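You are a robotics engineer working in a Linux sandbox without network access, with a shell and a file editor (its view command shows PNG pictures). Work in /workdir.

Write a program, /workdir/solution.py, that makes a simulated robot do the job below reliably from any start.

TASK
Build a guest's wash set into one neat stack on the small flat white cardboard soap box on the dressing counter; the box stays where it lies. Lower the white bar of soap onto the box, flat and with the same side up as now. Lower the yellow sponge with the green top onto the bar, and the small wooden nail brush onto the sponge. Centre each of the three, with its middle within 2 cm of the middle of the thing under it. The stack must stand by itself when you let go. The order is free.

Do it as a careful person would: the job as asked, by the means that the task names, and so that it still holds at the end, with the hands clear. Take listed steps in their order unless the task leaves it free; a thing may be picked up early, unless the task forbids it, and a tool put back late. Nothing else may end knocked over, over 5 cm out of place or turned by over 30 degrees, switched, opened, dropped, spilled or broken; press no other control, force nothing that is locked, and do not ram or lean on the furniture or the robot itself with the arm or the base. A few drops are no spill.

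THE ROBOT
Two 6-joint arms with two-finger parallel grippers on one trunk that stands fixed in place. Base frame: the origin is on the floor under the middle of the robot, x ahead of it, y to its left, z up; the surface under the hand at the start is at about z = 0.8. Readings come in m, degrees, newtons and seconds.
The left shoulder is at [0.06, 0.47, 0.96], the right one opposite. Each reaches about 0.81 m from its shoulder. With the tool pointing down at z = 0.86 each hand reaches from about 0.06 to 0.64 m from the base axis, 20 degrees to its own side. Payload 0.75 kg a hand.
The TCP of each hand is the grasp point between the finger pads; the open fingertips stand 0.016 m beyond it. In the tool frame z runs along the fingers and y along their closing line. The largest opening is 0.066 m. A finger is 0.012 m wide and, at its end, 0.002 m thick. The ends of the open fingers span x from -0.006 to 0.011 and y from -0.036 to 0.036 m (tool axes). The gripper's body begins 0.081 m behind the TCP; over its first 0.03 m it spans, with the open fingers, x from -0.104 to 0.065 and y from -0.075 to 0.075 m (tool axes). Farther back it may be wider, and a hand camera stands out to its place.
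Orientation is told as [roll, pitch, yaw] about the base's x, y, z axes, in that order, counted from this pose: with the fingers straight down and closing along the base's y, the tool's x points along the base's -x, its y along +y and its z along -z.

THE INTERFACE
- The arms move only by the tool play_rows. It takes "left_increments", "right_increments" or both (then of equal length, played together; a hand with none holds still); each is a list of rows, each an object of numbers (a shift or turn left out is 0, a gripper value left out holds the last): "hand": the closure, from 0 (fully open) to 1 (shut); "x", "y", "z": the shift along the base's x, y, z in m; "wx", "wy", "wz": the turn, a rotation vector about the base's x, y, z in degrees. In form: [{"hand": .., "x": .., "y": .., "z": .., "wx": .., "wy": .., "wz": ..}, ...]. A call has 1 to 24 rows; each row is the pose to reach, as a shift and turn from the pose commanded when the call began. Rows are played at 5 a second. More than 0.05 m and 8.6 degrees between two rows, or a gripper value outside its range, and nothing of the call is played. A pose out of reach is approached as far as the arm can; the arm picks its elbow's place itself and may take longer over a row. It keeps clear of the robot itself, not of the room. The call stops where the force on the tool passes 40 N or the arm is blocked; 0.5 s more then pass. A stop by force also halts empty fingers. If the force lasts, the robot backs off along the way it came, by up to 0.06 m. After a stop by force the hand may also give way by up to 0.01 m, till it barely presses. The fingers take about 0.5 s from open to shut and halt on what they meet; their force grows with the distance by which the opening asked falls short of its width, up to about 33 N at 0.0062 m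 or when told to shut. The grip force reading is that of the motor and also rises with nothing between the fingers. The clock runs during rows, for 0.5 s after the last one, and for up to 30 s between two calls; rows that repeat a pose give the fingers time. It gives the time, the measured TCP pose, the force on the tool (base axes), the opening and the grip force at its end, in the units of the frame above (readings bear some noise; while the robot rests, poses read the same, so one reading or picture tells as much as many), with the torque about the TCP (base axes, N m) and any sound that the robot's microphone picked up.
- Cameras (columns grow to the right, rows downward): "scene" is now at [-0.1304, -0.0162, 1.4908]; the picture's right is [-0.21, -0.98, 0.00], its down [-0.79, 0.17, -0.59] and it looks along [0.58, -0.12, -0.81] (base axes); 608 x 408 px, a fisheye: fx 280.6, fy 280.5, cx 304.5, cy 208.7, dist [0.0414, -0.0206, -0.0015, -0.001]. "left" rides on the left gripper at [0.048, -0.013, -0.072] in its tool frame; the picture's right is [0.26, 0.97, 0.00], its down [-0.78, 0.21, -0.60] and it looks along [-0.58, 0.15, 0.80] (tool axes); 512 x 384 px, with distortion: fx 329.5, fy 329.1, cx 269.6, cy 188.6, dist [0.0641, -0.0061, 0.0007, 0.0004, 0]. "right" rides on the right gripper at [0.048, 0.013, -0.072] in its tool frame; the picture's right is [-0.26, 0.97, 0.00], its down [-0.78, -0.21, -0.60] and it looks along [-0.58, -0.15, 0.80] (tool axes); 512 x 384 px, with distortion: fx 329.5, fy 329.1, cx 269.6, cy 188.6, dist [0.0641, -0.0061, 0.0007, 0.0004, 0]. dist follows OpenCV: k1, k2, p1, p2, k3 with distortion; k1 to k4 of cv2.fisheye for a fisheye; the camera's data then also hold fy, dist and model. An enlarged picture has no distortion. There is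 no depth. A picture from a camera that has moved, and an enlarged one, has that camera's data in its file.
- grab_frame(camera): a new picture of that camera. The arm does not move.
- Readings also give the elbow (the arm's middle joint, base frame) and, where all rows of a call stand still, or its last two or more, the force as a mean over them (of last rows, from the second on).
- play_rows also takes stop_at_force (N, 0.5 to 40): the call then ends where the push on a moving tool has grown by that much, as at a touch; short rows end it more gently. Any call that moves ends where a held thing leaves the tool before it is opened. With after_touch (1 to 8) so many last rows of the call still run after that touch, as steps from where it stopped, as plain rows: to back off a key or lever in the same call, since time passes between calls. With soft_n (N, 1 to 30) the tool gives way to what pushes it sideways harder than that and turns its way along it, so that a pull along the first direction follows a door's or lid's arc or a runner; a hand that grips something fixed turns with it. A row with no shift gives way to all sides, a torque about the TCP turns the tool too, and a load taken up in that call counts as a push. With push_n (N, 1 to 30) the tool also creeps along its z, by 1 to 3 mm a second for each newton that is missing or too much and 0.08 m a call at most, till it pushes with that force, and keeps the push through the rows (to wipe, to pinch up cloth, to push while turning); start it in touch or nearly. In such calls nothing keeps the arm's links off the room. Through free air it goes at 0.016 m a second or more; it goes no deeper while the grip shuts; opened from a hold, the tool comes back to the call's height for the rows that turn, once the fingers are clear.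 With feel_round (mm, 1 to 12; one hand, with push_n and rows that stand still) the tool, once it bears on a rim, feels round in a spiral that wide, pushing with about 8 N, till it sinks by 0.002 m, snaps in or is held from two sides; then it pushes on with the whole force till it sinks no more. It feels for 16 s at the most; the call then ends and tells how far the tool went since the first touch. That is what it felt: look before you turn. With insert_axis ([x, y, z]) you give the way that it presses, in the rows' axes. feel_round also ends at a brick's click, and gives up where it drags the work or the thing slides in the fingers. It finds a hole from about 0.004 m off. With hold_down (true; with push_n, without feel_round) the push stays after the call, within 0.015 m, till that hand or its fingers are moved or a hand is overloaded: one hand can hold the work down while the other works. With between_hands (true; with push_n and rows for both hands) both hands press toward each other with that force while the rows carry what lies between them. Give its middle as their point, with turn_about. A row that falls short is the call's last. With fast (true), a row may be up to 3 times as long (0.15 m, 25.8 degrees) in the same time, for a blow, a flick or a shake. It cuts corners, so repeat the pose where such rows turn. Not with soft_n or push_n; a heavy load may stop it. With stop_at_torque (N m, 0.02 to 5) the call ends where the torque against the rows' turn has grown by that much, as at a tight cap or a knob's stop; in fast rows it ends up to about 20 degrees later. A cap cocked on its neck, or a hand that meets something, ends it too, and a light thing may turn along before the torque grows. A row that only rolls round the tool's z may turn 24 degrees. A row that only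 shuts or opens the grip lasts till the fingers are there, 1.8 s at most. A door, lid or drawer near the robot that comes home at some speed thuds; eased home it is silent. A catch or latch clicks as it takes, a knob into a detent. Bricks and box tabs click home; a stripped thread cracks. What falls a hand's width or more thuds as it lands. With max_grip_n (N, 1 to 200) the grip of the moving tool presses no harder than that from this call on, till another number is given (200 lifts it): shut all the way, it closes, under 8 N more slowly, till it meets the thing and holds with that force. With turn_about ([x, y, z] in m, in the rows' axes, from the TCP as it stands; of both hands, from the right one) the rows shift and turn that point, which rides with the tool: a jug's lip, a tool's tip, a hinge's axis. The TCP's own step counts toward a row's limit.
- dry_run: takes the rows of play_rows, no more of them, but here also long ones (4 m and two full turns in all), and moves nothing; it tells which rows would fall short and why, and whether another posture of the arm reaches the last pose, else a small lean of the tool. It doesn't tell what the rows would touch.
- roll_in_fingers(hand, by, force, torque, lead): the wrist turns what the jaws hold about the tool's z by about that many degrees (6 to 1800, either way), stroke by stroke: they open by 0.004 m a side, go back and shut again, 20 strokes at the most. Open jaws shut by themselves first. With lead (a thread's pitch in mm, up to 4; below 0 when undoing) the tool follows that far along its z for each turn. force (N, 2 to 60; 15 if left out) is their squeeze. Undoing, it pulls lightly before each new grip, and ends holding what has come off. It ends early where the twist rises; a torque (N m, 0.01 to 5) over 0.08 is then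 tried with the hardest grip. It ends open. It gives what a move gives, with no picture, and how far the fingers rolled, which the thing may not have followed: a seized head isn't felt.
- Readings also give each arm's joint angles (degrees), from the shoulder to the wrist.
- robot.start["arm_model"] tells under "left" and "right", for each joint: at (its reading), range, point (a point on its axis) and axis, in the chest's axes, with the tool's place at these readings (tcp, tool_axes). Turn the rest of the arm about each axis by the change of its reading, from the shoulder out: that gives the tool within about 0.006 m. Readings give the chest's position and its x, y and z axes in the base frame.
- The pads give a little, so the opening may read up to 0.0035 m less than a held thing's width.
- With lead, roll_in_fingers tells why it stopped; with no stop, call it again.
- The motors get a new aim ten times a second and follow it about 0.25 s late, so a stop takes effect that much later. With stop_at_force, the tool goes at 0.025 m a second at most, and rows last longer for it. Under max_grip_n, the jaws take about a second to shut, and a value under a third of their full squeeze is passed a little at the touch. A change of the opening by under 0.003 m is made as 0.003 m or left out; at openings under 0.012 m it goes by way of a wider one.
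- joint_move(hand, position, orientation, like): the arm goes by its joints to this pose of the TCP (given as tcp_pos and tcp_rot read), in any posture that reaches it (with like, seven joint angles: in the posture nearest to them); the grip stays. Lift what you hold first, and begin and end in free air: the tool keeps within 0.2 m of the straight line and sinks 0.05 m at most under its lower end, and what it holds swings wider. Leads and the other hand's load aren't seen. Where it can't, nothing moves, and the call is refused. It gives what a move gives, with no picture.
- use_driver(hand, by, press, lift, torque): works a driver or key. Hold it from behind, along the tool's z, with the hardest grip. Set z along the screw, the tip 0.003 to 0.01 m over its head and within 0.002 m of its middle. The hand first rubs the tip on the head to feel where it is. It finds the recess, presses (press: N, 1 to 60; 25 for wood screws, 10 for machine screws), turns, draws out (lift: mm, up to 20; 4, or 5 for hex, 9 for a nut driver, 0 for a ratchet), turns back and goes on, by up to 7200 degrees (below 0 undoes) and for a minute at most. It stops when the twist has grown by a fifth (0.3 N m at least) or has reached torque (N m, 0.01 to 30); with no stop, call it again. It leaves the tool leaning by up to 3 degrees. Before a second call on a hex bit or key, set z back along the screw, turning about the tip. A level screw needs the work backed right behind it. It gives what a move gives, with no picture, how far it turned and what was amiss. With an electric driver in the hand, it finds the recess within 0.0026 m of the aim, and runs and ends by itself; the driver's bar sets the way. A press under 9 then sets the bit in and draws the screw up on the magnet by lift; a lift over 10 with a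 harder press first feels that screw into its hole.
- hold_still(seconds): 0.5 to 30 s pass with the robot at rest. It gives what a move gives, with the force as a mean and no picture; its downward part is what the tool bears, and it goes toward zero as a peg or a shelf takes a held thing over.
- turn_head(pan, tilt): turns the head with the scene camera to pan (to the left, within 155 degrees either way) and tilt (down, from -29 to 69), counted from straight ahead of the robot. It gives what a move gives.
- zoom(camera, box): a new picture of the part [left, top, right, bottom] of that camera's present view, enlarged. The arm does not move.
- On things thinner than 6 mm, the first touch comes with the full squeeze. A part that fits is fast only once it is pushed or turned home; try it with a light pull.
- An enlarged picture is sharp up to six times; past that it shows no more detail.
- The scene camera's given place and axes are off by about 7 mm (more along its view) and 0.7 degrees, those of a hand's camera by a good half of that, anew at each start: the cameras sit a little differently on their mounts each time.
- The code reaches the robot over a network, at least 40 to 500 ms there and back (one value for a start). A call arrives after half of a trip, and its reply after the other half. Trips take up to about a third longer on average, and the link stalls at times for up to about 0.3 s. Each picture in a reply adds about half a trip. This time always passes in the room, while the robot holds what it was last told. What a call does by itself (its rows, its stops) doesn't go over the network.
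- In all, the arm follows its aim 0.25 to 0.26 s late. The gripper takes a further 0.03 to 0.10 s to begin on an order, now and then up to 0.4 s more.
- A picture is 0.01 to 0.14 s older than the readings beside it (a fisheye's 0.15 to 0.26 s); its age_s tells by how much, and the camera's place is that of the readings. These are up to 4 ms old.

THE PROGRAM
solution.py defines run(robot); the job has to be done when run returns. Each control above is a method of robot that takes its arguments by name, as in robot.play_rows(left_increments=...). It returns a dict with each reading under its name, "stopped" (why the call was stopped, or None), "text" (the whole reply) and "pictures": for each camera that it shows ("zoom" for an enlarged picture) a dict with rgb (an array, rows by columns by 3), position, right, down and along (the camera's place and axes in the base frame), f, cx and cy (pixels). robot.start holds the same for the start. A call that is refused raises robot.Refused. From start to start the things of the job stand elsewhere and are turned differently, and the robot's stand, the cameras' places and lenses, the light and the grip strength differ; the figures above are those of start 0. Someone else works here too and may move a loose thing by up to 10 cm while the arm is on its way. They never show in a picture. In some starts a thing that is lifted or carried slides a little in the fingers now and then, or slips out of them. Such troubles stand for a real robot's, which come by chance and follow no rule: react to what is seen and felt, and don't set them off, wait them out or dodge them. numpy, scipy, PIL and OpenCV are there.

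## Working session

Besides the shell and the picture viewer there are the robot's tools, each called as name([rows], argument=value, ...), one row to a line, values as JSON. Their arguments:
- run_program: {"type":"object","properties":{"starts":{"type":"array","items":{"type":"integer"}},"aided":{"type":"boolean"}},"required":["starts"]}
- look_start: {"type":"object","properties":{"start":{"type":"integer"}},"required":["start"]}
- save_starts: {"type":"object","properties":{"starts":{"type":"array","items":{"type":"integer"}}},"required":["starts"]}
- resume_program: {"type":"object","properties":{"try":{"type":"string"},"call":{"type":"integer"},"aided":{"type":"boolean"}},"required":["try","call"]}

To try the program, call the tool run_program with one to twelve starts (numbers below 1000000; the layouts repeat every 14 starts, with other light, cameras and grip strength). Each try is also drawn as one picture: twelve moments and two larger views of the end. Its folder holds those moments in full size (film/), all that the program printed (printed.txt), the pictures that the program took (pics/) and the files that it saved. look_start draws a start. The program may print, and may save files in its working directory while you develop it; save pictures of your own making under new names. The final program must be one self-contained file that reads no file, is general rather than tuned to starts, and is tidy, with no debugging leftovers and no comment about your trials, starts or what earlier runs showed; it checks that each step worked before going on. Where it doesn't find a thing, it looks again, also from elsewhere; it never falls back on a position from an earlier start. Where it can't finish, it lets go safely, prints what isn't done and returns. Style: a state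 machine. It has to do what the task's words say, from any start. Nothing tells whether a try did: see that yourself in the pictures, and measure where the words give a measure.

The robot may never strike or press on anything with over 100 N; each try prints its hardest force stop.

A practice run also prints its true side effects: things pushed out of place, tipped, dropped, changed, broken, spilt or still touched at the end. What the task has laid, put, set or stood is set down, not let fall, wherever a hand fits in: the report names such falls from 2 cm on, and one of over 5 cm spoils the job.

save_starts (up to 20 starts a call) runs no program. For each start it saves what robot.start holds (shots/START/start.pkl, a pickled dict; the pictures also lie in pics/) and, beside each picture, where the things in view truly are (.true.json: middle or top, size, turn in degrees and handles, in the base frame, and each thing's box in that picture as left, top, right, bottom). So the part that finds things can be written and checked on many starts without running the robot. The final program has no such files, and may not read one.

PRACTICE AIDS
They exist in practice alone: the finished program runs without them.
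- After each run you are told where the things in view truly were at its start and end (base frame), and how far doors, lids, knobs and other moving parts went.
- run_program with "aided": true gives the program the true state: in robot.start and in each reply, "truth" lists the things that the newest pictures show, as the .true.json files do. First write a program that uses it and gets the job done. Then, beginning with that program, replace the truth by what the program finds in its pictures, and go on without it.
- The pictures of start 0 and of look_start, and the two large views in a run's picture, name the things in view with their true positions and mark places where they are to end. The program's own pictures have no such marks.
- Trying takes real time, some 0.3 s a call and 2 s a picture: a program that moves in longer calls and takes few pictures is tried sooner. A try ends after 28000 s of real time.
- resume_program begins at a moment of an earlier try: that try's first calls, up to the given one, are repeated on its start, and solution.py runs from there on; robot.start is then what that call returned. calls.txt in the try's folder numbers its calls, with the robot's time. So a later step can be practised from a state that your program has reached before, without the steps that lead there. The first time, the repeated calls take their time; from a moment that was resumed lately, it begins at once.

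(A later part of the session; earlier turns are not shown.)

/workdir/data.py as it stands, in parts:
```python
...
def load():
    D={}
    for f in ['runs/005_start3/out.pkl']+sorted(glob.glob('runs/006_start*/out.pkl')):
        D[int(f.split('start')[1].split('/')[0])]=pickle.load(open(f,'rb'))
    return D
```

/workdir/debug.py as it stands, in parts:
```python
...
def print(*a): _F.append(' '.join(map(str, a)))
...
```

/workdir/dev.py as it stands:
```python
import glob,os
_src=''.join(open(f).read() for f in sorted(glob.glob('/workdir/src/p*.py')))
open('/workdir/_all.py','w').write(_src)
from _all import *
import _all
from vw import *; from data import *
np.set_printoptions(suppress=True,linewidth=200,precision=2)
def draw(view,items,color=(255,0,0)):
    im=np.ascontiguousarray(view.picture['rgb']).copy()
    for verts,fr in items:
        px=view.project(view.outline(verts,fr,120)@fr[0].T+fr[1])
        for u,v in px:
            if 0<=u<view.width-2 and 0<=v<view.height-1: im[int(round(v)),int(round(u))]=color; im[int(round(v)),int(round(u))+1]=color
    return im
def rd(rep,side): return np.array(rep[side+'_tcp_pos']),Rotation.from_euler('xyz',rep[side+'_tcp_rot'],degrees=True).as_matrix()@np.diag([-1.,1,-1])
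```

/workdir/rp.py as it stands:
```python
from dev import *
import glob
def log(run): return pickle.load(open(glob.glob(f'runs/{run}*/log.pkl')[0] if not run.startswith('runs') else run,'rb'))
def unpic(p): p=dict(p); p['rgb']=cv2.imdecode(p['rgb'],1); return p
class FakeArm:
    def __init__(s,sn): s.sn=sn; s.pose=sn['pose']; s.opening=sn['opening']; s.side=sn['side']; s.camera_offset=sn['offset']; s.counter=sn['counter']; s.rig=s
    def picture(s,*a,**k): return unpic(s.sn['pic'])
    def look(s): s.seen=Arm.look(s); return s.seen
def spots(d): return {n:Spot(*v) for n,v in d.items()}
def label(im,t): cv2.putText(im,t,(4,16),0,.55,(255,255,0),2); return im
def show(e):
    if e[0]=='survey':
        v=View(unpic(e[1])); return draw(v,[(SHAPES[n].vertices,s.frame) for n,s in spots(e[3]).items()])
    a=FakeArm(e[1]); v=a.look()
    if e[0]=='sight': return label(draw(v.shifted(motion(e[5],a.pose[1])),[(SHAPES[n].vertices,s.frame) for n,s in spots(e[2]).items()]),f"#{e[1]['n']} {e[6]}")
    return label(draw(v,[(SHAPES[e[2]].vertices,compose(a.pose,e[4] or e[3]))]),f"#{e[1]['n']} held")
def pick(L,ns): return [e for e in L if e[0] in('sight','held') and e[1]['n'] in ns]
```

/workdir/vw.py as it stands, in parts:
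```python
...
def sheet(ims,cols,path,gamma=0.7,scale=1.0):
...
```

```bash
cd /workdir && cat debug.py ed.py ev.py sm.py t_v.py; ls runs | tail -20; ls runs/020_start39 runs/020_start39/pics | head -40
```

```text
# DEBUG
import pickle, sys, traceback
np.set_printoptions(suppress=True, linewidth=200, precision=1)
_N = {'soap box': 'box', 'bar of soap': 'soap', 'sponge': 'sponge', 'nail brush': 'brush'}
_T, _LOG, _F, _C = {}, [], [], []
_print = print
def print(*a): _F.append(' '.join(map(str, a)))
def _truth(rep):
    t = rep.get('truth') or []
    if isinstance(t, dict): t = t.get('things', sum([v.get('things', []) if isinstance(v, dict) else v for v in t.values() if not isinstance(v, float)], []))
    for o in t:
        if o['name'] in _N:
            if 'corners' in o:
                c = np.array(o['corners']); _C[:] = [c]
                d = min([a - b for i, a in enumerate(c) for b in c[:i]], key=lambda d: abs(np.linalg.norm(d) - 0.09))
                yaw = np.degrees(np.arctan2(d[1], d[0])); tilt = f"+{(o['top_z'] - o['centre'][2]) * 1e3 - 16:.0f}"
            else: yaw, tilt = o['yaw'], o.get('tilt')
            _T[_N[o['name']]] = (np.array(o['centre']), yaw, tilt)
def _tt(): return ' '.join(f"{n}({c[0]*1e3:.0f},{c[1]*1e3:.0f},{c[2]*1e3:.0f},y{y:.0f},t{t})" for n, (c, y, t) in _T.items())
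_call = Rig.call
def call(self, control, **kw):
    self.n = getattr(self, 'n', 0) + 1
    try: return _call(self, control, **kw)
    finally:
        _truth(self.readings)
        _LOG.append(('call', self.n, control, kw, {k: v for k, v in self.readings.items() if k not in ('pictures', 'truth', 'arm_model')}, dict(self.commands), dict(_T)))
Rig.call = call
_look = Arm.look
def look(self):
    v = _look(self); self.seen = v
    return v
Arm.look = look
def _snap(arm):
    v = arm.seen; pic = dict(v.picture); pic['rgb'] = cv2.imencode('.png', pic['rgb'])[1]
    return dict(n=arm.rig.n, pic=pic, side=arm.side, pose=arm.pose, opening=arm.opening, offset=arm.camera_offset, counter=arm.counter, truth=dict(_T))
def _sp(g): return {n: astuple(s) for n, s in g.items()}
_fit0 = Sighting._fit
def _fit1(self, *a):
    r = _fit0(self, *a); self.sure.append(round(float(confirmed(r[3])), 2)); self.last = r; return r
Sighting._fit = _fit1
def _sight(name):
    f = getattr(Sighting, name)
    def g(self):
        before = (self.error.copy(), self.covariance.copy(), self.drift.copy(), name); self.sure = []
        try: return f(self)
        finally:
            _LOG.append(('sight', _snap(self.arm), _sp(self.last[2] if self.sure else {n: self.things[n] for n in self.names}), _sp(self.things), before, self.error.copy(), self.sure))
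            print('   #%d' % self.arm.rig.n, self.names[-1], self.sure, 't', self.error[:3] * 1e3, 'w', self.error[3:], 'z', round(self.arm.pose[1][2] * 1e3))
    setattr(Sighting, name, g)
_sight('find'); _sight('follow')
_cal = Arm.calibrate
def _cal1(self):
    r = _cal(self); print('   cal', self.side, r, self.camera_offset * 1e3); return r
Arm.calibrate = _cal1
def _inhand(job, tag, look=True):
    arm, n = job.arm, job.move.name
    if look: arm.look(); _LOG.append(('pic', _snap(arm), n, job.held, tag))
    if n in _T: print('   hand', tag, '#%d' % arm.rig.n, ((_T[n][0] - arm.pose[1]) @ arm.pose[0] - job.r0) * 1e3, 'yaw', round(wrap(_T[n][1] - angles_of(arm.pose[0])[0] - job.y0, 180)), 'tilt', _T[n][2], 'w', arm.opening)
_interpret = interpret
def interpret(view, pile, *a):
    r = _interpret(view, pile, *a); pic = dict(view.picture); pic['rgb'] = cv2.imencode('.png', pic['rgb'])[1]
    _LOG.append(('survey', pic, _sp(pile), _sp(r), dict(_T)))
    print('   seen', ' '.join(f"{n}({s.x*1e3:.0f},{s.y*1e3:.0f},{s.z*1e3:.0f},y{s.yaw:.0f})" for n, s in r.items()), '| true', _tt())
    return r
def _rel():
    out = []
    for lo, up in zip(LAYERS, LAYERS[1:]):
        if lo in _T and up in _T and _T[up][0][2] > _T[lo][0][2] + 0.015:
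            d = (_T[up][0] - _T[lo][0]) @ turn(UP * _T['soap'][1]) * 1e3
            out.append(f"{up}({d[0]:.0f},{d[1]:.0f},{d[2]:.0f},y{wrap(_T[up][1] - _T[lo][1], 180):.0f},t{_T[up][2]})")
    return ' '.join(out)
def _wrap(name):
    f = getattr(Job, name)
    def g(self):
        print(' ' + name.upper(), '#%d' % getattr(self.rig, 'n', 0), 't', self.rig.readings['clock'])
        if name == 'grasp' and self.move.name in _T:
            c = _T[self.move.name]; self.r0 = (c[0] - self.arm.pose[1]) @ self.arm.pose[0]; self.y0 = c[1] - angles_of(self.arm.pose[0])[0]
        if name == 'release':
            g_ = self.release_pose(); print('   at', (self.arm.pose[1] - g_[1]) * 1e3, angles_of(self.arm.pose[0]) - angles_of(g_[0])); _inhand(self, 'down', False); print('   before', _rel())
        r = f(self)
        if name in ('grasp', 'carry'): _inhand(self, name, PICS)
        if name == 'survey': print('   stack', _rel())
        if name == 'plan' and r is not State.DONE and self.move:
            m = self.move; print(' MOVE', m.name, m.side, m.grip.heading, m.grip.lean, *[f"({s.x*1e3:.0f},{s.y*1e3:.0f},{s.z*1e3:.0f},y{s.yaw:.0f})" for s in (m.source, m.target)])
        return r
    setattr(Job, name, g)
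PICS = False
_askew = locate_askew
def locate_askew(view, name, near):
    r = _askew(view, name, near); pic = dict(view.picture); pic['rgb'] = cv2.imencode('.png', pic['rgb'])[1]
    _LOG.append(('askew', pic, view.position, view.axes, view.hidden, view.counter, name, astuple(near), r and astuple(r), dict(_T)))
    print(' ASKEW', name, r and np.array(astuple(r)) * [1e3, 1e3, 1e3, 1, 1, 1], '| true', _tt())
    return r
_glimpse = Job.glimpse_rest
def _gl(self, view):
    r = _glimpse(self, view); print(' GLIMPSE', r, dict(self.doubts), {n: (round(s.x * 1e3), round(s.y * 1e3), round(s.yaw)) for n, s in self.things.items()}); return r
Job.glimpse_rest = _gl
INJECT = 0
_rng, _drops = [], []
_carry = Job.carry
def _carry1(self):
    if not _rng: _rng.append(np.random.default_rng(int(abs(self.rig.robot.start['left_tcp_pos'][0]) * 1e4 + abs(self.rig.robot.start['right_tcp_pos'][1]) * 1e7) + INJECT))
    if INJECT and self.move.name not in _drops and self.move.target.z > COUNTER_Z and _rng[0].random() < 0.75:
        _drops.append(self.move.name); arm = self.arm
        def play(poses, opening=None, **o):
            del arm.play
            d = np.array([np.linalg.norm((compose(p, self.held)[1] - self.move.target.point)[:2]) for p in poses])
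            k = int(np.argmin(np.abs(d - _rng[0].uniform(0.025, 0.09)))); arm.play(poses[:k + 1] + [poses[k]])
            arm.set_opening(FULL_OPENING); arm.look(); print(f'!! dropped {self.move.name} at {d[k] * 1e3:.0f}', _tt()); raise Trouble('injected')
        arm.play = play
    return _carry(self)
Job.carry = _carry1
for _s in State:
    if hasattr(Job, _s.name.lower()): _wrap(_s.name.lower())
VERBOSE = False
_run = run
def run(robot):
    _truth(robot.start)
    try: _run(robot)
    except Exception: _F.append(traceback.format_exc()); _print(traceback.format_exc()[-200:])
    open('log.txt', 'w').write('\n'.join(_F) + '\n'); pickle.dump(_LOG, open('log.pkl', 'wb'))
    _print('; '.join(l[:46] for l in _F if not l.startswith((' ', 'Traceback')) and 'injected' not in l), _rel())
def sub(path, old, new, count=1):
    path='/workdir/src/'+{'1':'p1_base','2':'p2_vision','3':'p3_survey','4':'p4_plan','5':'p5_arm','6':'p6_job'}[str(path)]+'.py'
    s=open(path).read(); assert old in s, (path, old[:70]); open(path,'w').write(s.replace(old,new,count))
def block(path, start, end, new):
    path='/workdir/src/'+{'1':'p1_base','2':'p2_vision','3':'p3_survey','4':'p4_plan','5':'p5_arm','6':'p6_job'}[str(path)]+'.py'
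    s=open(path).read(); a=s.index(start); b=s.index(end,a+1) if end else len(s); open(path,'w').write(s[:a]+new+s[b:])
import sys,glob,re
for r in sys.argv[1:]:
  for f in sorted(glob.glob(f'runs/{r}*/log.txt')):
    print('==',f[5:-8]); last=''
    for l in open(f):
        l=re.sub(r'\s+',' ',l.rstrip()).replace('[ ','[').replace('. ',' ').replace('.]',']').replace('np.float64','')
        if l.startswith(' MOVE'): print(' M',re.sub(r' \(.*\) ',' ',l[6:]).replace(',800,',','),end=';')
        elif l.startswith(' ASKEW'): n=l.split()[1]; print('\n',l.split('|')[0],re.search(n+r'\(.*?\)',l)[0])
        elif l.startswith(' GLIMPSE'): print(' G',l[9:].split('}')[0],end=';')
        elif l.startswith('!!'): print('\n',l)
        elif not l.startswith(' ') and 'injected' not in l: print('\n *',l[:70],end=';')
    print()
import sys,glob,re
for r in sys.argv[1:]:
    f=glob.glob(f'runs/{r}*/log.txt')[0]; print('==',f); out=''
    for l in open(f):
        l=re.sub(r'\s+',' ',l.rstrip()).replace('[ ','[').replace(' ]',']').replace('. ',' ').replace('.]',']')
        if l.startswith(' MOVE'): out+='\n'+l[6:].replace(',800,',',')
        elif l.startswith(' hand'): out+=' |'+re.sub(r'hand |yaw |tilt |w 0','',l)
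        elif l.startswith(' at '): out+=' |'+l
        elif l.startswith(' stack') : out+=' => '+l[6:]
        elif not l.startswith(' '): out+=' !! '+l[:60]
    print(out)
from rp import *
import sys
ims=[]
for a in sys.argv[1:]:
    r,ns=a.split(':'); L=log(r)
    for n in map(int,ns.split(',')):
        e=min([e for e in L if e[0] in('sight','pic')],key=lambda e:abs(e[1]['n']-n))
        ar=FakeArm(e[1]); v=ar.look()
        if e[0]=='sight': im=draw(v.shifted(motion(e[5],ar.pose[1])),[(SHAPES[k].vertices,s.frame) for k,s in spots(e[2]).items()])
        else: im=draw(v,[(SHAPES[e[2]].vertices,compose(ar.pose,e[3]))]) if e[3] is not None else v.picture['rgb'].copy()
        ims.append(label(im,f"{r[-2:]} #{e[1]['n']} {e[0]}"))
sheet(ims,3,'v/a.png',gamma=0.8,scale=0.8)
017_start33
017_start34
017_start35
017_start36
017_start37
017_start38
017_start39
018_start31
018_start34
018_start36
018_start39
019_start35
019_start36
019_start39
020_start28
020_start32
020_start33
020_start35
020_start37
020_start39
runs/020_start39:
calls.txt
film
film.png
log.pkl
log.txt
pics
printed.txt
solution.py

runs/020_start39/pics:
000_left.json
000_left.png
000_right.json
000_right.png
000_scene.json
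000_scene.png
003_left.json
003_left.png
008_right.json
008_right.png
010_zoom.json
010_zoom.png
017_left.json
017_left.png
019_left.json
019_left.png
022_left.json
022_left.png
024_left.json
024_left.png
026_left.json
026_left.png
029_left.json
029_left.png
031_left.json
031_left.png
033_left.json
033_left.png
036_left.json
```

```bash
cd /workdir && python ev.py 020 | cut -c1-260 | head -120
```

```text
== 020_start28
 M soap left 0 28 (498,181,834,y75);
 * CARRY: a move was stopped: stopped in row 5 (left hand): the held thin; M soap left 0 28 (498,181,834,y75);
 !! dropped soap at 75 soap(428,203,815,y80,t0) box(484,172,817,y-104,t0) sponge(345,210,816,y-174,t+0) brush(344,8,817,y0,t0)
 M soap left 0 20 (499,180,834,y75);
 * APPROACH: the hand does not settle over the soap; M soap left 0 10 (500,180,834,y75);
 * APPROACH: a move was stopped: stopped in row 3 (left hand): the force ; M soap left 0 20 (475,335,y30);
  ASKEW soap [419 200.1 805.7 80.1 0.3 2.1]  soap(428,203,815,y80,t0)

 * APPROACH: the hand does not settle over the soap; M soap left 0 35 (475,335,y30);
  ASKEW soap [419.9 205.8 804.6 80.1 2.3 0.8]  soap(428,203,815,y80,t0)

 * APPROACH: a move was stopped: stopped in row 3 (left hand): the force ; M soap left 0 0 (460,335,y105);
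  ASKEW soap [419.5 208.1 804.1 80.2 3 0.6]  soap(428,203,815,y80,t0)
 M soap left 0 10 (517,171,834,y74); M sponge left 45 13 (515,172,864,y74);
 * APPROACH: the sponge is not where it was; M sponge left -45 13 (515,172,864,y-105);
 * APPROACH: the sponge is not where it was; M sponge left 45 13 (460,335,y-60);
  ASKEW sponge None  sponge(359,212,849,y-4,t+33)

 * EXAMINE: the sponge is not where it was; M sponge left -45 13 (385,155,y-105);
  ASKEW sponge [334.8 204.6 809.7 27.2 15.8 -10.4]  sponge(359,212,849,y-4,t+33)

 * APPROACH: the sponge is not where it was; M sponge left 45 18 (535,305,y150);
  ASKEW sponge None  sponge(359,212,849,y-4,t+33)

 * EXAMINE: the sponge is not where it was; M sponge left -45 18 (385,155,y-105);
  ASKEW sponge [343 201.3 822.5 18.8 -25.4 -3.9]  sponge(359,212,849,y-4,t+33)

 * APPROACH: the sponge is not where it was; M sponge left -45 18 (385,155,y-105);
  ASKEW sponge [340.4 199.3 819.3 13.9 -24.8 8.9]  sponge(359,212,849,y-4,t+33)

 * APPROACH: the sponge is not where it was; M sponge left -45 18 (385,155,y-105);
 * Not done: sponge, brush;
== 020_start32
 M soap left 0 35 (516,124,834,y160);
 !! dropped soap at 57 soap(516,45,815,y-29,t0) box(508,117,817,y151,t0) sponge(467,239,816,y180,t+0) brush(416,-106,817,y0,t0)
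 M soap left 0 35 (516,126,834,y162);
 * APPROACH: the hand does not settle over the soap; M soap left 0 35 (515,128,834,y162);
 * APPROACH: the hand does not settle over the soap; M soap left 0 28 (415,20,y90);
 * EXAMINE: the left hand fell short; M soap left 0 28 (415,20,y90);
 * EXAMINE: the left hand fell short; M soap left 0 35 (430,35,y-180);
 * EXAMINE: the left hand fell short; M soap left 0 28 (415,20,y90);
 * EXAMINE: the left hand fell short; M soap left 0 20 (415,20,y90);
 * EXAMINE: the left hand fell short; M soap left 0 20 (415,35,y90);
 * EXAMINE: the left hand fell short; M soap left 0 35 (415,35,y90);
 * EXAMINE: the left hand fell short; M soap left 0 28 (415,35,y90);
 * EXAMINE: the left hand fell short;
 * RETREAT: the left hand fell short; M soap left 0 20 (415,35,y90);
 * EXAMINE: the left hand fell short; M soap left 0 20 (415,35,y90);
 * Not done: soap, sponge, brush;
== 020_start33
 M soap right 0 20 (370,-70,y-90); M soap left 0 28 (516,149,834,y102);
 !! dropped soap at 61 soap(455,95,826,y103,t48) box(498,147,817,y103,t0) sponge(361,99,816,y180,t+0) brush(368,29,817,y0,t0)
 G True {'soap': 2; M soap left 0 20 (370,230,y90);
  ASKEW soap [470.1 102.9 827.4 101.3 19.9 -72.9]  soap(455,95,826,y103,t48)

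 * APPROACH: the left hand fell short; G True {'soap': 4; M soap left 0 10 (370,230,y90);
  ASKEW soap [470.5 100.4 826.9 100.7 3.4 -75.7]  soap(455,95,826,y103,t48)

 * APPROACH: the left hand fell short; G False {'soap': 6; M soap left 0 20 (370,230,y90);
  ASKEW soap None  soap(455,95,826,y103,t48)

 * EXAMINE: the soap is not where it was; G False {'soap': 7; M soap left 0 35 (370,230,y90);
  ASKEW soap [467.3 103 822.8 100.5 15 -53.5]  soap(455,95,826,y103,t48)

 * APPROACH: the soap is not where it was; G False {'soap': 9; M soap left 0 35 (370,230,y90);
  ASKEW soap [206.8 254.6 807.7 91.4 46.9 14.9]  soap(455,95,826,y103,t48)

 * APPROACH: the soap is not where it was; G False {'soap': 11; M soap left 0 28 (370,230,y90);
  ASKEW soap [467.3 102.7 823.4 101.9 14.2 -54.6]  soap(455,95,826,y103,t48)

 * APPROACH: the soap is not where it was; G False {'soap': 13; M soap left 0 28 (370,230,y90);
  ASKEW soap [467.6 102.6 823.3 101.3 14.6 -54.4]  soap(455,95,826,y103,t48)

 * APPROACH: the soap has moved; G False {'soap': 15; M soap left 0 28 (370,245,y90);
  ASKEW soap [468.6 100.6 825.5 101.5 5 -62.5]  soap(455,95,826,y103,t48)

 * APPROACH: the left hand fell short; G False {'soap': 17; M soap left 0 10 (370,245,y90);
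  ASKEW soap [467.5 102.4 823.6 101.9 14.3 -54.9]  soap(455,95,826,y103,t48)

 * APPROACH: the soap is not where it was; G False {'soap': 19; M soap left 0 35 (370,245,y90);
  ASKEW soap [468.5 101.8 825.4 102 11 -62.8]  soap(455,95,826,y103,t48)

 * APPROACH: the soap has moved;
 * RETREAT: the right hand fell short;
 * RETREAT: the right hand fell short;
 * RETREAT: the right hand fell short;
 * RETREAT: the right hand fell short;
 * RETREAT: the right hand fell short;
 * RETREAT: the right hand fell short;
 * RETREAT: the right hand fell short;
 * RETREAT: the right hand fell short;
 * RETREAT: the right hand fell short;
 * RETREAT: the right hand fell short;
 * RETREAT: the right hand fell short;
 * RETREAT: the right hand fell short;
 * RETREAT: the right hand fell short;
 * Not done: sponge, brush;
== 020_start35
 M soap left 0 28 (409,114,834,y166); M sponge left 45 13 (409,115,864,y165);
 !! dropped sponge at 74 soap(416,118,849,y-14,t0) box(416,115,817,y166,t0) sponge(296,214,816,y-111,t+0) brush(321,28,817,y0,t0)
 M sponge left 45 13 (409,115,864,y165);
 * GRASP: the sponge is not in the fingers; M sponge left 45 18 (409,115,864,y165); M brush left 0 20 (406,115,896,y166);
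 !! dropped brush at 90 soap(416,118,849,y-14,t0) box(416,115,817,y166,t0) sponge(413,118,880,y163,t+0) brush(312,47,817,y-12,t0)
 M brush left 0 28 (406,115,896,y167);
 * The stack stands.;
== 020_start37
 M soap right 0 35 (417,66,834,y-170);
 * APPROACH: the soap is not where it was; M soap right 0 20 (370,-70,y-90); M soap left 0 28 (418,66,834,y-170); M sponge left 45 13 (417,67,864,y11);
 * CARRY: a move was stopped: stopped in row 6 (left hand): the held thin; M sponge left 45 13 (418,67,864,y11);
 * APPROACH: the sponge is not where it was; M sponge left 45 13 (418,67,864,y11);
 * APPROACH: the sponge is not where it was; M sponge left -45 13 (400,320,y165);
  ASKEW sponge None  sponge(457,278,833,y121,t+16)

 * EXAMINE: the sponge is not where it was; M sponge left -45 13 (400,320,y165);
  ASKEW sponge None  sponge(457,278,833,y121,t+16)

 * EXAMINE: the sponge is not where it was; M sponge left -45 18 (400,335,y0);
  ASKEW sponge None  sponge(457,278,833,y121,t+16)
```

View /workdir/runs/020_start39/film.png

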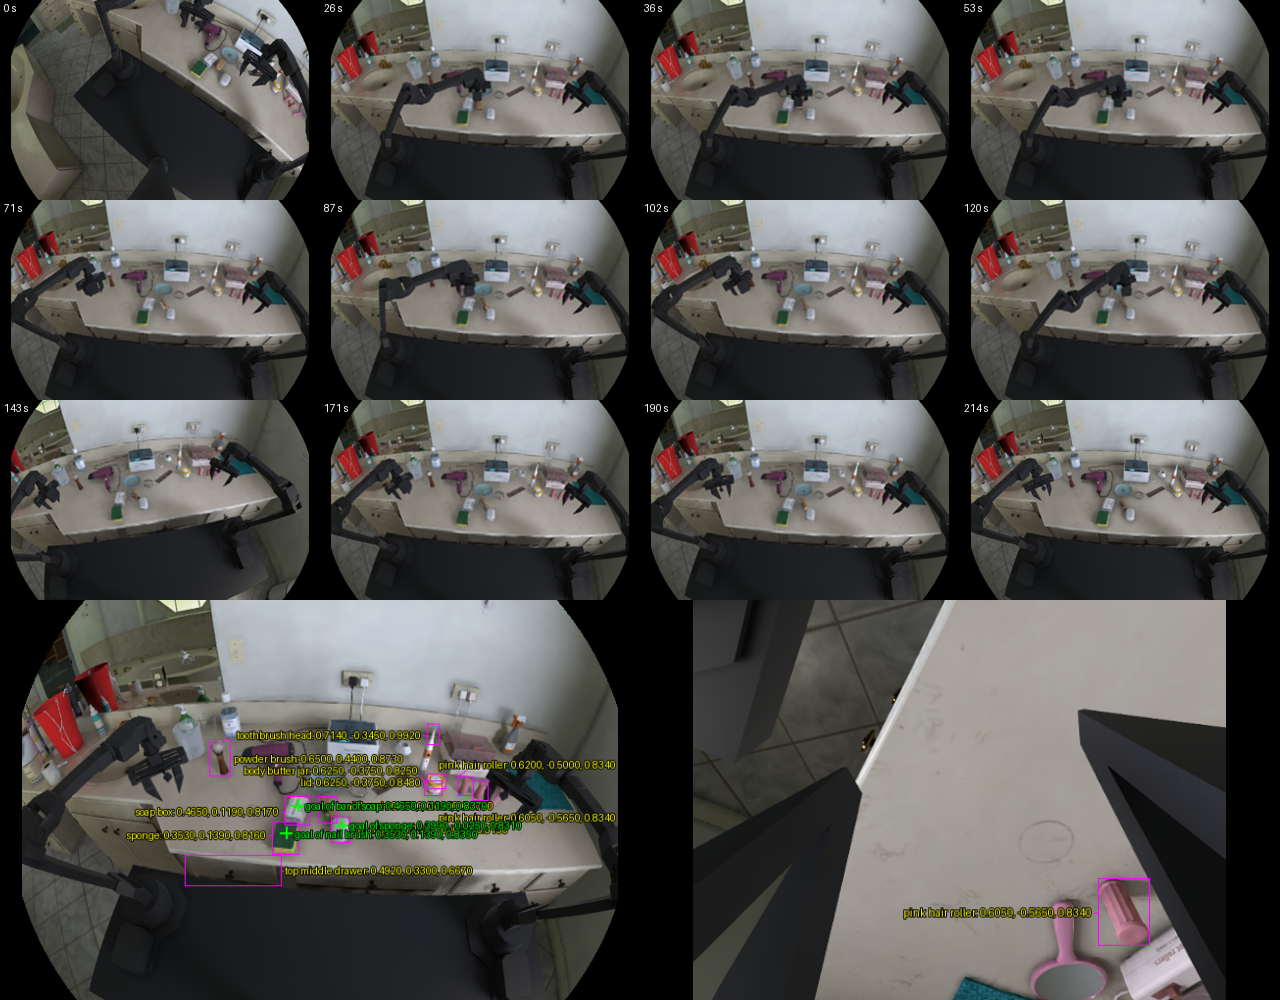

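```bash
cd /workdir && python ev.py 020_start39 | cut -c1-260; grep -n "seen" runs/020_start39/log.txt | cut -c1-330 | head -8; ls runs/020_start39/pics/*zoom.png runs/020_start37/pics/*zoom.png; cat vw.py rp.py | head -90
```

```text
== 020_start39
 M brush left 0 10 (355,275,y90);
 * CARRY: a move was stopped: stopped in row 6 (left hand): the held thin; G True {'brush': 2; M brush left 0 35 (370,275,y60);
 * EXAMINE: the left hand fell short; G True {'brush': 3; M brush left 0 35 (370,275,y60);
 * EXAMINE: the left hand fell short; G True {'brush': 4; M brush left 0 28 (355,335,y-90);
 * EXAMINE: the left hand fell short; G False {'brush': 5;
 * Not done: soap, sponge, brush;
5:   seen box(464,124,800,y171) soap(395,-21,800,y-0) sponge(353,147,800,y1) brush(474,51,800,y-0) | true soap(399,-25,815,y0,t0) box(465,119,817,y172,t0) sponge(353,139,816,y180,t+0) brush(475,47,817,y0,t0)
26:   seen box(464,124,800,y171) soap(395,-20,800,y1) sponge(353,147,800,y1) | true soap(399,-25,815,y0,t0) box(465,119,817,y172,t0) sponge(353,139,816,y180,t+0) brush(479,24,817,y27,t77)
37:   seen box(464,124,800,y171) soap(396,-20,800,y1) sponge(353,147,800,y1) | true soap(399,-25,815,y0,t0) box(465,119,817,y172,t0) sponge(353,139,816,y180,t+0) brush(479,24,817,y27,t77)
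48:   seen box(464,124,800,y171) soap(395,-19,800,y1) sponge(353,147,800,y1) | true soap(399,-25,815,y0,t0) box(465,119,817,y172,t0) sponge(353,139,816,y180,t+0) brush(479,24,817,y27,t77)
59:   seen box(464,124,800,y171) soap(395,-20,800,y0) sponge(352,147,800,y1) | true soap(399,-25,815,y0,t0) box(465,119,817,y172,t0) sponge(353,139,816,y180,t+0) brush(479,24,817,y27,t77)
runs/020_start37/pics/009_zoom.png
runs/020_start37/pics/045_zoom.png
runs/020_start37/pics/120_zoom.png
runs/020_start37/pics/200_zoom.png
runs/020_start37/pics/255_zoom.png
runs/020_start37/pics/283_zoom.png
runs/020_start37/pics/312_zoom.png
runs/020_start37/pics/325_zoom.png
runs/020_start37/pics/337_zoom.png
runs/020_start37/pics/349_zoom.png
runs/020_start37/pics/361_zoom.png
runs/020_start37/pics/373_zoom.png
runs/020_start37/pics/386_zoom.png
runs/020_start37/pics/397_zoom.png
runs/020_start37/pics/410_zoom.png
runs/020_start37/pics/422_zoom.png
runs/020_start39/pics/010_zoom.png
runs/020_start39/pics/061_zoom.png
runs/020_start39/pics/063_zoom.png
runs/020_start39/pics/066_zoom.png
runs/020_start39/pics/068_zoom.png
runs/020_start39/pics/071_zoom.png
runs/020_start39/pics/086_zoom.png
runs/020_start39/pics/089_zoom.png
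runs/020_start39/pics/091_zoom.png
runs/020_start39/pics/093_zoom.png
runs/020_start39/pics/096_zoom.png
runs/020_start39/pics/113_zoom.png
runs/020_start39/pics/115_zoom.png
runs/020_start39/pics/117_zoom.png
runs/020_start39/pics/120_zoom.png
runs/020_start39/pics/122_zoom.png
runs/020_start39/pics/138_zoom.png
runs/020_start39/pics/140_zoom.png
runs/020_start39/pics/142_zoom.png
runs/020_start39/pics/144_zoom.png
runs/020_start39/pics/147_zoom.png
import cv2,numpy as np,pickle
def sheet(ims,cols,path,gamma=0.7,scale=1.0):
    h=max(i.shape[0] for i in ims); w=max(i.shape[1] for i in ims)
    rows=(len(ims)+cols-1)//cols
    S=np.zeros((rows*h,cols*w,3),'u1')
    for k,i in enumerate(ims):
        if i.ndim==2: i=np.dstack([i]*3)
        S[k//cols*h:k//cols*h+i.shape[0],k%cols*w:k%cols*w+i.shape[1]]=i
    S=(255*(S/255)**gamma).astype('u1')
    if scale!=1: S=cv2.resize(S,None,fx=scale,fy=scale,interpolation=cv2.INTER_AREA)
    cv2.imwrite(path,S[...,::-1])
from dev import *
import glob
def log(run): return pickle.load(open(glob.glob(f'runs/{run}*/log.pkl')[0] if not run.startswith('runs') else run,'rb'))
def unpic(p): p=dict(p); p['rgb']=cv2.imdecode(p['rgb'],1); return p
class FakeArm:
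    def __init__(s,sn): s.sn=sn; s.pose=sn['pose']; s.opening=sn['opening']; s.side=sn['side']; s.camera_offset=sn['offset']; s.counter=sn['counter']; s.rig=s
    def picture(s,*a,**k): return unpic(s.sn['pic'])
    def look(s): s.seen=Arm.look(s); return s.seen
def spots(d): return {n:Spot(*v) for n,v in d.items()}
def label(im,t): cv2.putText(im,t,(4,16),0,.55,(255,255,0),2); return im
def show(e):
    if e[0]=='survey':
        v=View(unpic(e[1])); return draw(v,[(SHAPES[n].vertices,s.frame) for n,s in spots(e[3]).items()])
    a=FakeArm(e[1]); v=a.look()
    if e[0]=='sight': return label(draw(v.shifted(motion(e[5],a.pose[1])),[(SHAPES[n].vertices,s.frame) for n,s in spots(e[2]).items()]),f"#{e[1]['n']} {e[6]}")
    return label(draw(v,[(SHAPES[e[2]].vertices,compose(a.pose,e[4] or e[3]))]),f"#{e[1]['n']} held")
def pick(L,ns): return [e for e in L if e[0] in('sight','held') and e[1]['n'] in ns]
```

```bash
cd /workdir && python - <<'E'
import cv2,glob,numpy as np
from vw import sheet
def last(r,k=-1,box=None):
    f=sorted(glob.glob(f'runs/{r}/pics/*zoom.png')); return f
fs=['runs/020_start39/pics/061_zoom.png','runs/020_start37/pics/255_zoom.png',last('020_start28')[-1],last('020_start33')[2],last('020_start32')[1],last('020_start28')[2]]
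ims=[cv2.imread(f)[...,::-1] for f in fs]; print([i.shape for i in ims],fs)
sheet(ims,2,'v/a.png',gamma=0.8,scale=0.7)
E
```

```text
[(608, 608, 3), (608, 608, 3), (608, 608, 3), (608, 608, 3), (608, 608, 3), (608, 608, 3)] ['runs/020_start39/pics/061_zoom.png', 'runs/020_start37/pics/255_zoom.png', 'runs/020_start28/pics/652_zoom.png', 'runs/020_start33/pics/156_zoom.png', 'runs/020_start32/pics/079_zoom.png', 'runs/020_start28/pics/160_zoom.png']
```

View /workdir/v/a.png

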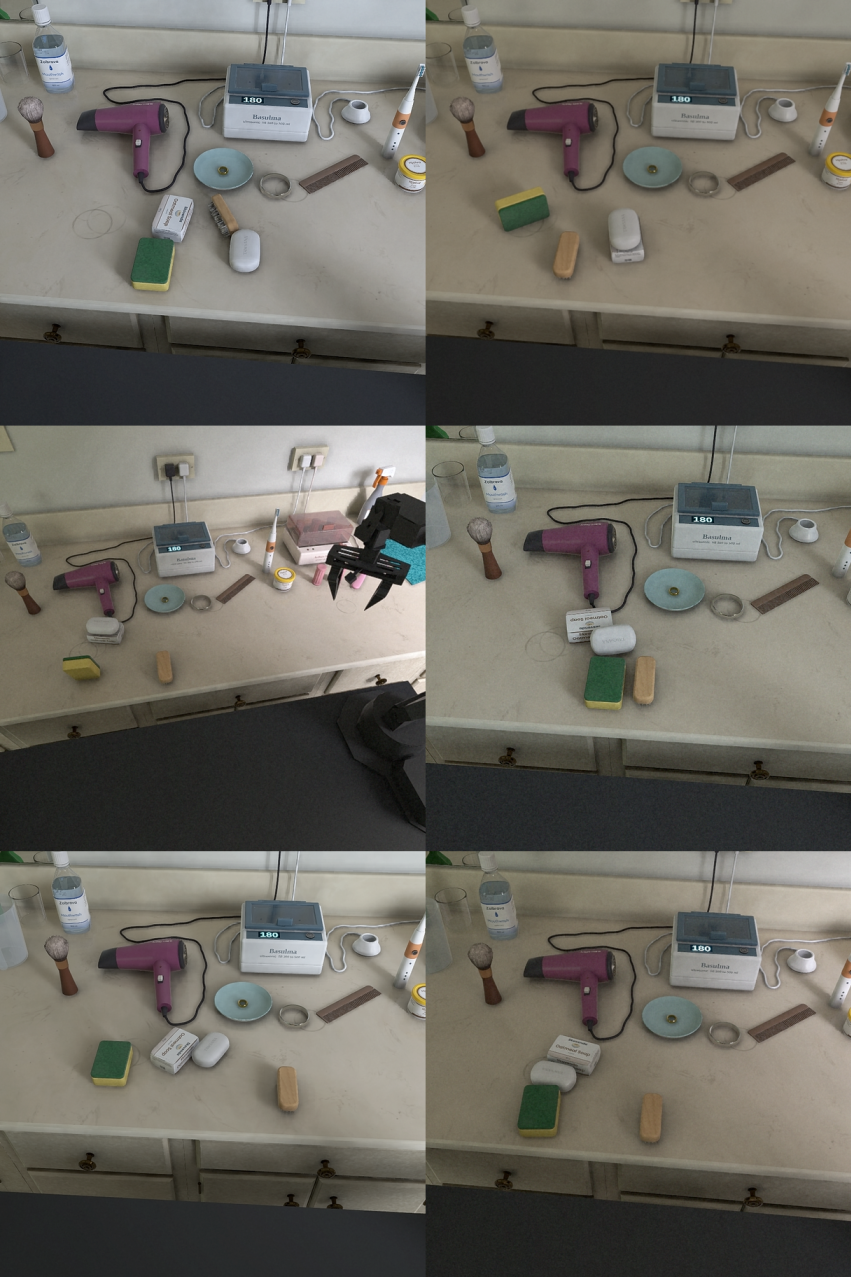

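```bash
cd /workdir && ls runs | sed 's/_start.*//' | uniq -c | tr '\n' ' '; python - <<'E'
import glob,pickle,numpy as np
for f in sorted(glob.glob('runs/*/log.pkl')):
    try: L=pickle.load(open(f,'rb'))
    except Exception as e: continue
    C=[e for e in L if e[0]=='call' and len(e)>6]
    for i,e in enumerate(C):
        s=e[4].get('stopped') or ''
        if 'held thing' in s and (i==0 or C[i-1][4].get('clock')!=e[4].get('clock')):
            side='left' if 'left' in s else 'right'
            p=np.array(e[4][side+'_tcp_pos']); b=C[i-1][6]
            nm=min(b,key=lambda n:np.linalg.norm(b[n][0][:2]-np.array(C[i-1][4][side+'_tcp_pos'])[:2])) if b else None
            aft=next((c[6] for c in C[i:] if c[2]=='zoom'),{})
            print(f[5:-8],'#',e[1],nm,'tcp',(p*1e3).round(),'after',nm in aft and ((aft[nm][0]*1e3).round(),round(aft[nm][1]),aft[nm][2]), 'from', nm and (b[nm][0]*1e3).round())
E
```

```text
      1 002       1 003       1 004       1 005      10 006       1 007       4 008       2 009       3 010       2 011       4 012       4 013       2 014       1 015       4 016       8 017       4 018       3 019       6 020 012_start3 # 305 sponge tcp [409.  11. 821.] after False from [412.  16. 816.]
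016_start28 # 201 brush tcp [378. 103. 865.] after (array([372.,  69., 817.]), 55, 0) from [345.   7. 834.]
016_start29 # 292 brush tcp [486. 146. 947.] after (array([393., 171., 817.]), 67, 0) from [485. 144. 924.]
017_start34 # 39 sponge tcp [ 299.  423. 1037.] after (array([358., 150., 816.]), 180, '+0') from [358. 150. 816.]
017_start36 # 276 sponge tcp [447. 170. 929.] after (array([442., 176., 816.]), -116, '+0') from [404. 200. 841.]
018_start31 # 302 sponge tcp [364.  32. 825.] after False from [404.  30. 816.]
018_start31 # 391 sponge tcp [373.  34. 821.] after False from [412.  26. 816.]
018_start31 # 652 sponge tcp [366.  41. 823.] after False from [406.  30. 816.]
018_start31 # 684 sponge tcp [377.   3. 830.] after False from [406.  31. 816.]
018_start34 # 472 sponge tcp [314. 133. 831.] after False from [356. 153. 816.]
018_start34 # 655 sponge tcp [282. 146. 882.] after False from [359. 154. 853.]
018_start34 # 731 sponge tcp [315. 157. 834.] after False from [359. 153. 816.]
018_start36 # 47 sponge tcp [370. 176. 818.] after False from [413. 199. 817.]
018_start39 # 774 sponge tcp [311. 131. 838.] after False from [357. 141. 820.]
019_start35 # 386 sponge tcp [462. 232. 825.] after False from [427. 205. 816.]
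020_start28 # 57 soap tcp [482.  16. 916.] after (array([483.,  16., 815.]), 0, 0) from [480.   3. 834.]
020_start37 # 212 sponge tcp [431. 300. 959.] after (array([457., 278., 833.]), 121, '+16') from [391. 291. 832.]
020_start39 # 38 brush tcp [475.  61. 934.] after (array([479.,  24., 817.]), 27, 77) from [474.  49. 842.]
```

```bash
cd /workdir && ls runs/020_start39/pics/*.png | sed 's/.*\///' | tr '\n' ' '; python - <<'E'
import cv2,glob,numpy as np
from vw import sheet
a=cv2.imread('runs/020_start39/pics/061_zoom.png')[...,::-1]; b=cv2.imread('runs/020_start37/pics/255_zoom.png')[...,::-1]
c=cv2.imread('runs/020_start39/pics/033_left.png')[...,::-1]
f=sorted(glob.glob('runs/020_start37/pics/3*left.png'))
up=lambda i,x,y:cv2.resize(i[y:y+128,x:x+170],(512,384),interpolation=cv2.INTER_CUBIC)
g=sorted(glob.glob('runs/020_start39/pics/1*left.png'))
ims=[up(a,230,260),up(b,60,240),c,cv2.imread(f[1])[...,::-1]]+[cv2.imread(x)[...,::-1] for x in g[-2:]]
sheet(ims,3,'v/a.png',gamma=0.8,scale=0.8)
E
```

```text
000_left.png 000_right.png 000_scene.png 003_left.png 008_right.png 010_zoom.png 017_left.png 019_left.png 022_left.png 024_left.png 026_left.png 029_left.png 031_left.png 033_left.png 036_left.png 061_zoom.png 063_zoom.png 066_zoom.png 068_zoom.png 071_zoom.png 086_zoom.png 089_zoom.png 091_zoom.png 093_zoom.png 096_zoom.png 113_zoom.png 115_zoom.png 117_zoom.png 120_zoom.png 122_zoom.png 138_zoom.png 140_zoom.png 142_zoom.png 144_zoom.png 147_zoom.png 150_left.png 155_left.png 161_right.png 
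```

View /workdir/v/a.png

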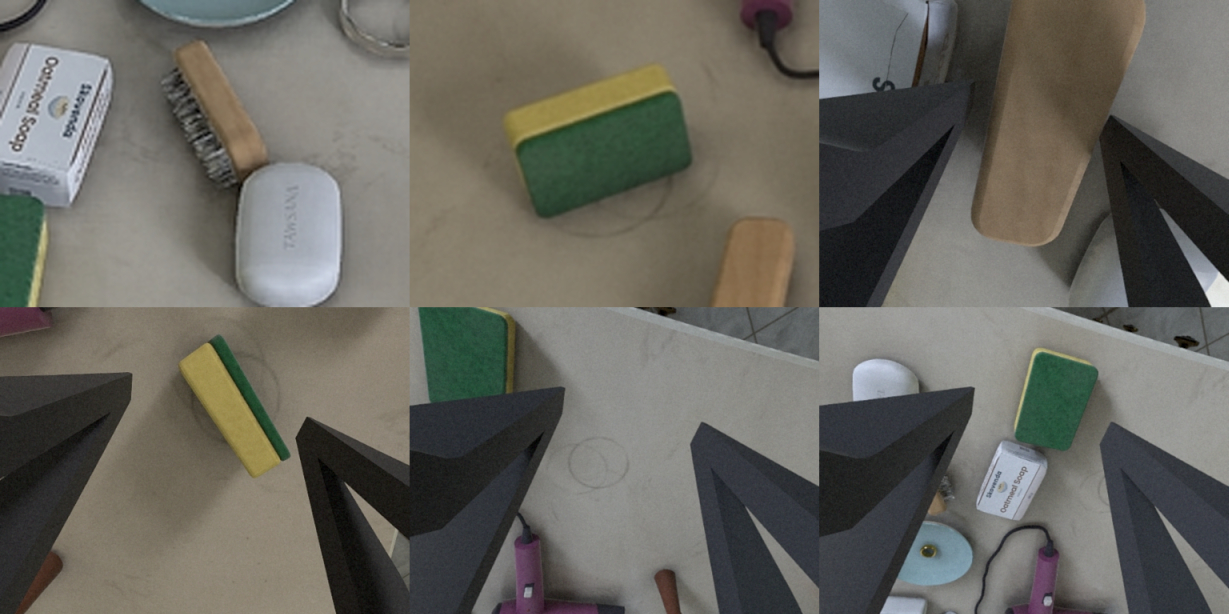

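```bash
cd /workdir && cat mkx.sh dev.py; cat exp11.py | head -60; cat t_sv.py t_plan.py
```

```text
#!/bin/bash
# usage: mkx.sh expN.py 'extra python'
cd /workdir; cat src/p*.py debug.py > solution.py; echo "$2" >> solution.py; cat $1 >> solution.py; python -c "import solution"
import glob,os
_src=''.join(open(f).read() for f in sorted(glob.glob('/workdir/src/p*.py')))
open('/workdir/_all.py','w').write(_src)
from _all import *
import _all
from vw import *; from data import *
np.set_printoptions(suppress=True,linewidth=200,precision=2)
def draw(view,items,color=(255,0,0)):
    im=np.ascontiguousarray(view.picture['rgb']).copy()
    for verts,fr in items:
        px=view.project(view.outline(verts,fr,120)@fr[0].T+fr[1])
        for u,v in px:
            if 0<=u<view.width-2 and 0<=v<view.height-1: im[int(round(v)),int(round(u))]=color; im[int(round(v)),int(round(u))+1]=color
    return im
def rd(rep,side): return np.array(rep[side+'_tcp_pos']),Rotation.from_euler('xyz',rep[side+'_tcp_rot'],degrees=True).as_matrix()@np.diag([-1.,1,-1])

def _exp(robot):
    job = Job(robot); job.prepare(); job.survey()
    arm = job.arm = job.arms['left']
    off = job.things['sponge'].point - _T['sponge'][0]; home = job.things['sponge']
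    job.pile = {'box': job.things['box']}
    rng = np.random.default_rng(int(abs(off[0]) * 1e6))
    V = VARIANTS * 2
    for k in rng.permutation(len(V)):
        lean, depth, tips, mode = V[k]
        c, y, _ = _T['sponge']; spot = job.things['sponge'] = Spot(c[0] + off[0], c[1] + off[1], COUNTER_Z, y)
        GRIPS['sponge'] = []
        for sign in (1, -1):
            axes = attitude(45 * sign, lean)
            p = np.array([0.048, 0.033 * sign, 0]) - depth * np.array([1, sign, 0]) / np.sqrt(2) - axes @ [0.0085, 0, FINGERTIP]
            GRIPS['sponge'].append(Grip(45 * sign, lean, tuple(p[:2]), tips, FULL_OPENING, 4, (0.005, 0.06), 0))
        costs, flips = job.planner.best_holds('sponge', [spot], obstacles_of(job.things, 'sponge'))
        i = 2 * int(np.argmin(costs[::2, 0] + rng.random(2))); grip = GRIPS['sponge'][i // 2]
        src = spot.moved(0, 0, flips[i, 0]); job.move = Move('sponge', 'left', grip, src, replace(home, yaw=src.yaw)); job.aimed = None; job.held = None
        out = f'@ {V[k]} yaw {angles_of(compose(src.frame, grip.frame)[0])[0]:.0f}'
        try:
            job.approach()
            H = turn(UP * angles_of(arm.pose[0])[0]); c0, y0, _ = _T['sponge']; p0 = arm.pose; goal = compose(src.frame, grip.frame)
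            job.held = compose(inverse(job.sighting.true(arm.pose)), src.frame)
            def rel():
                d = ((_T['sponge'][0] - arm.pose[1]) @ arm.pose[0] - (c0 - p0[1]) @ p0[0]) @ p0[0].T @ H * 1e3
                return f" | {d[0]:.0f},{d[1]:.0f},{d[2]:.0f} y{wrap(_T['sponge'][1] - y0 - angles_of(arm.pose[0])[0] + angles_of(p0[0])[0], 180):.0f} {_T['sponge'][2]} w{arm.opening * 1e3:.0f} f{job.rig.readings['left_grip_force']:.0f}"
            for m in mode:
                if m > 1: arm.set_opening(0.0, m)
                else: arm.set_opening(m, 200)
            out += rel(); arm.rise(0.03); arm.look(); _LOG.append(('pic', _snap(arm), 'sponge', job.held, 'x'))
            c = arm.command; arm.glide((turn(UP * 25) @ c[0], c[1] + [-0.03, 0.02, 0.01]), 0.025); arm.glide(raised(job.release_pose(), 0.04), 0.025); arm.rig.call('hold_still', seconds=6)
            out += rel(); job.lower(); c1 = _T['sponge'][0].copy(); arm.let_go(FULL_OPENING)
            d = (_T['sponge'][0] - c1) @ H * 1e3; out += f' | rel {d[0]:.0f},{d[1]:.0f}'
            s = job.sighting
            if False:
                arm.rise(0.008); arm.creep(arm.pose, -0.008); lag = arm.pose[1][2] - arm.command[1][2]
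                for _ in range(14):
                    arm.creep(arm.pose, -0.003)
                    if arm.pose[1][2] - arm.command[1][2] - lag > 0.012: break
                t = s.true(arm.pose); out += f" touch {min((t[1] + t[0] @ [x, y, FINGERTIP])[2] for x in (-0.0014, 0.0085) for y in (-0.034, 0.034)) * 1e3 - 800:.1f} tz {s.error[2] * 1e3:.1f} F{job.rig.readings['left_ft_force'][2]:.0f}"
        except Trouble as t:
            out += ' !! ' + str(t)[:70]; arm.set_opening(FULL_OPENING)
        arm.rise(0.04); print(' ' + out)
_run = _exp
from rp import *
import sys,glob
redo='-r' in sys.argv
for r in [a for a in sys.argv[1:] if a[0]!='-']:
  for f in sorted(glob.glob(f'runs/{r}*/log.pkl')):
    out=[]; last=None
    for e in log(f):
        if e[0]!='survey' or len(e[2])<2: continue
        S=interpret(View(unpic(e[1])),spots(e[2])) if redo else spots(e[3]); T=e[4]
        if 'box' not in S: out.append('none'); continue
        n=[k for k in LAYERS if k in S and (k=='box' or S[k].z>.81)]
        if n==last: continue
        last=n; F=turn(UP*T['box'][1])
        out.append(' '.join('%s(%.0f,%.0f)'%(k[:3],*(((S[k].point-S['box'].point)-(T[k][0]-T['box'][0]))@F*1e3)[:2]) for k in n[1:]))
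    print(f[5:-8],' | '.join(out))
from dev import *
import time
D=load()
for k in D:
    v=View(D[k][0]['pic']); T=interpret(v,{'box':Spot(.45,.1,.8,0)})
    P=Planner(*clutter_and_edge(v,T)); pile={'box':T['box']}; t=time.process_time(); print(k,end=': ')
    for i in range(9):
        m=P.next_move(T,pile); hold=list(product(GRIPS[m.name],SHOULDERS)).index((m.grip,m.side))
        c=[P.hold_costs(m.name,[s],obstacles_of(T,m.name))[hold,0] for s in (m.source,m.target)]; T[m.name]=m.target
        st=lambda s:posture(m.side,*raised(compose(s.frame,m.grip.frame),HOVER))[0]
        print(f'[{m.name[:3]} {m.side[0]}{m.grip.lean} {c[0]:.1f}/{c[1]:.1f} {st(m.source):.2f}/{st(m.target):.2f}',end=' ')
        if m.target.z>.81: print(f's{wrap(m.target.yaw-next_spot(pile).yaw,180):.0f}]',end=' '); pile[m.name]=m.target
        else: print(f'({m.target.x:.2f},{m.target.y:.2f})]',end=' ')
        if len(pile)==4: break
    print(round(time.process_time()-t,1))
```

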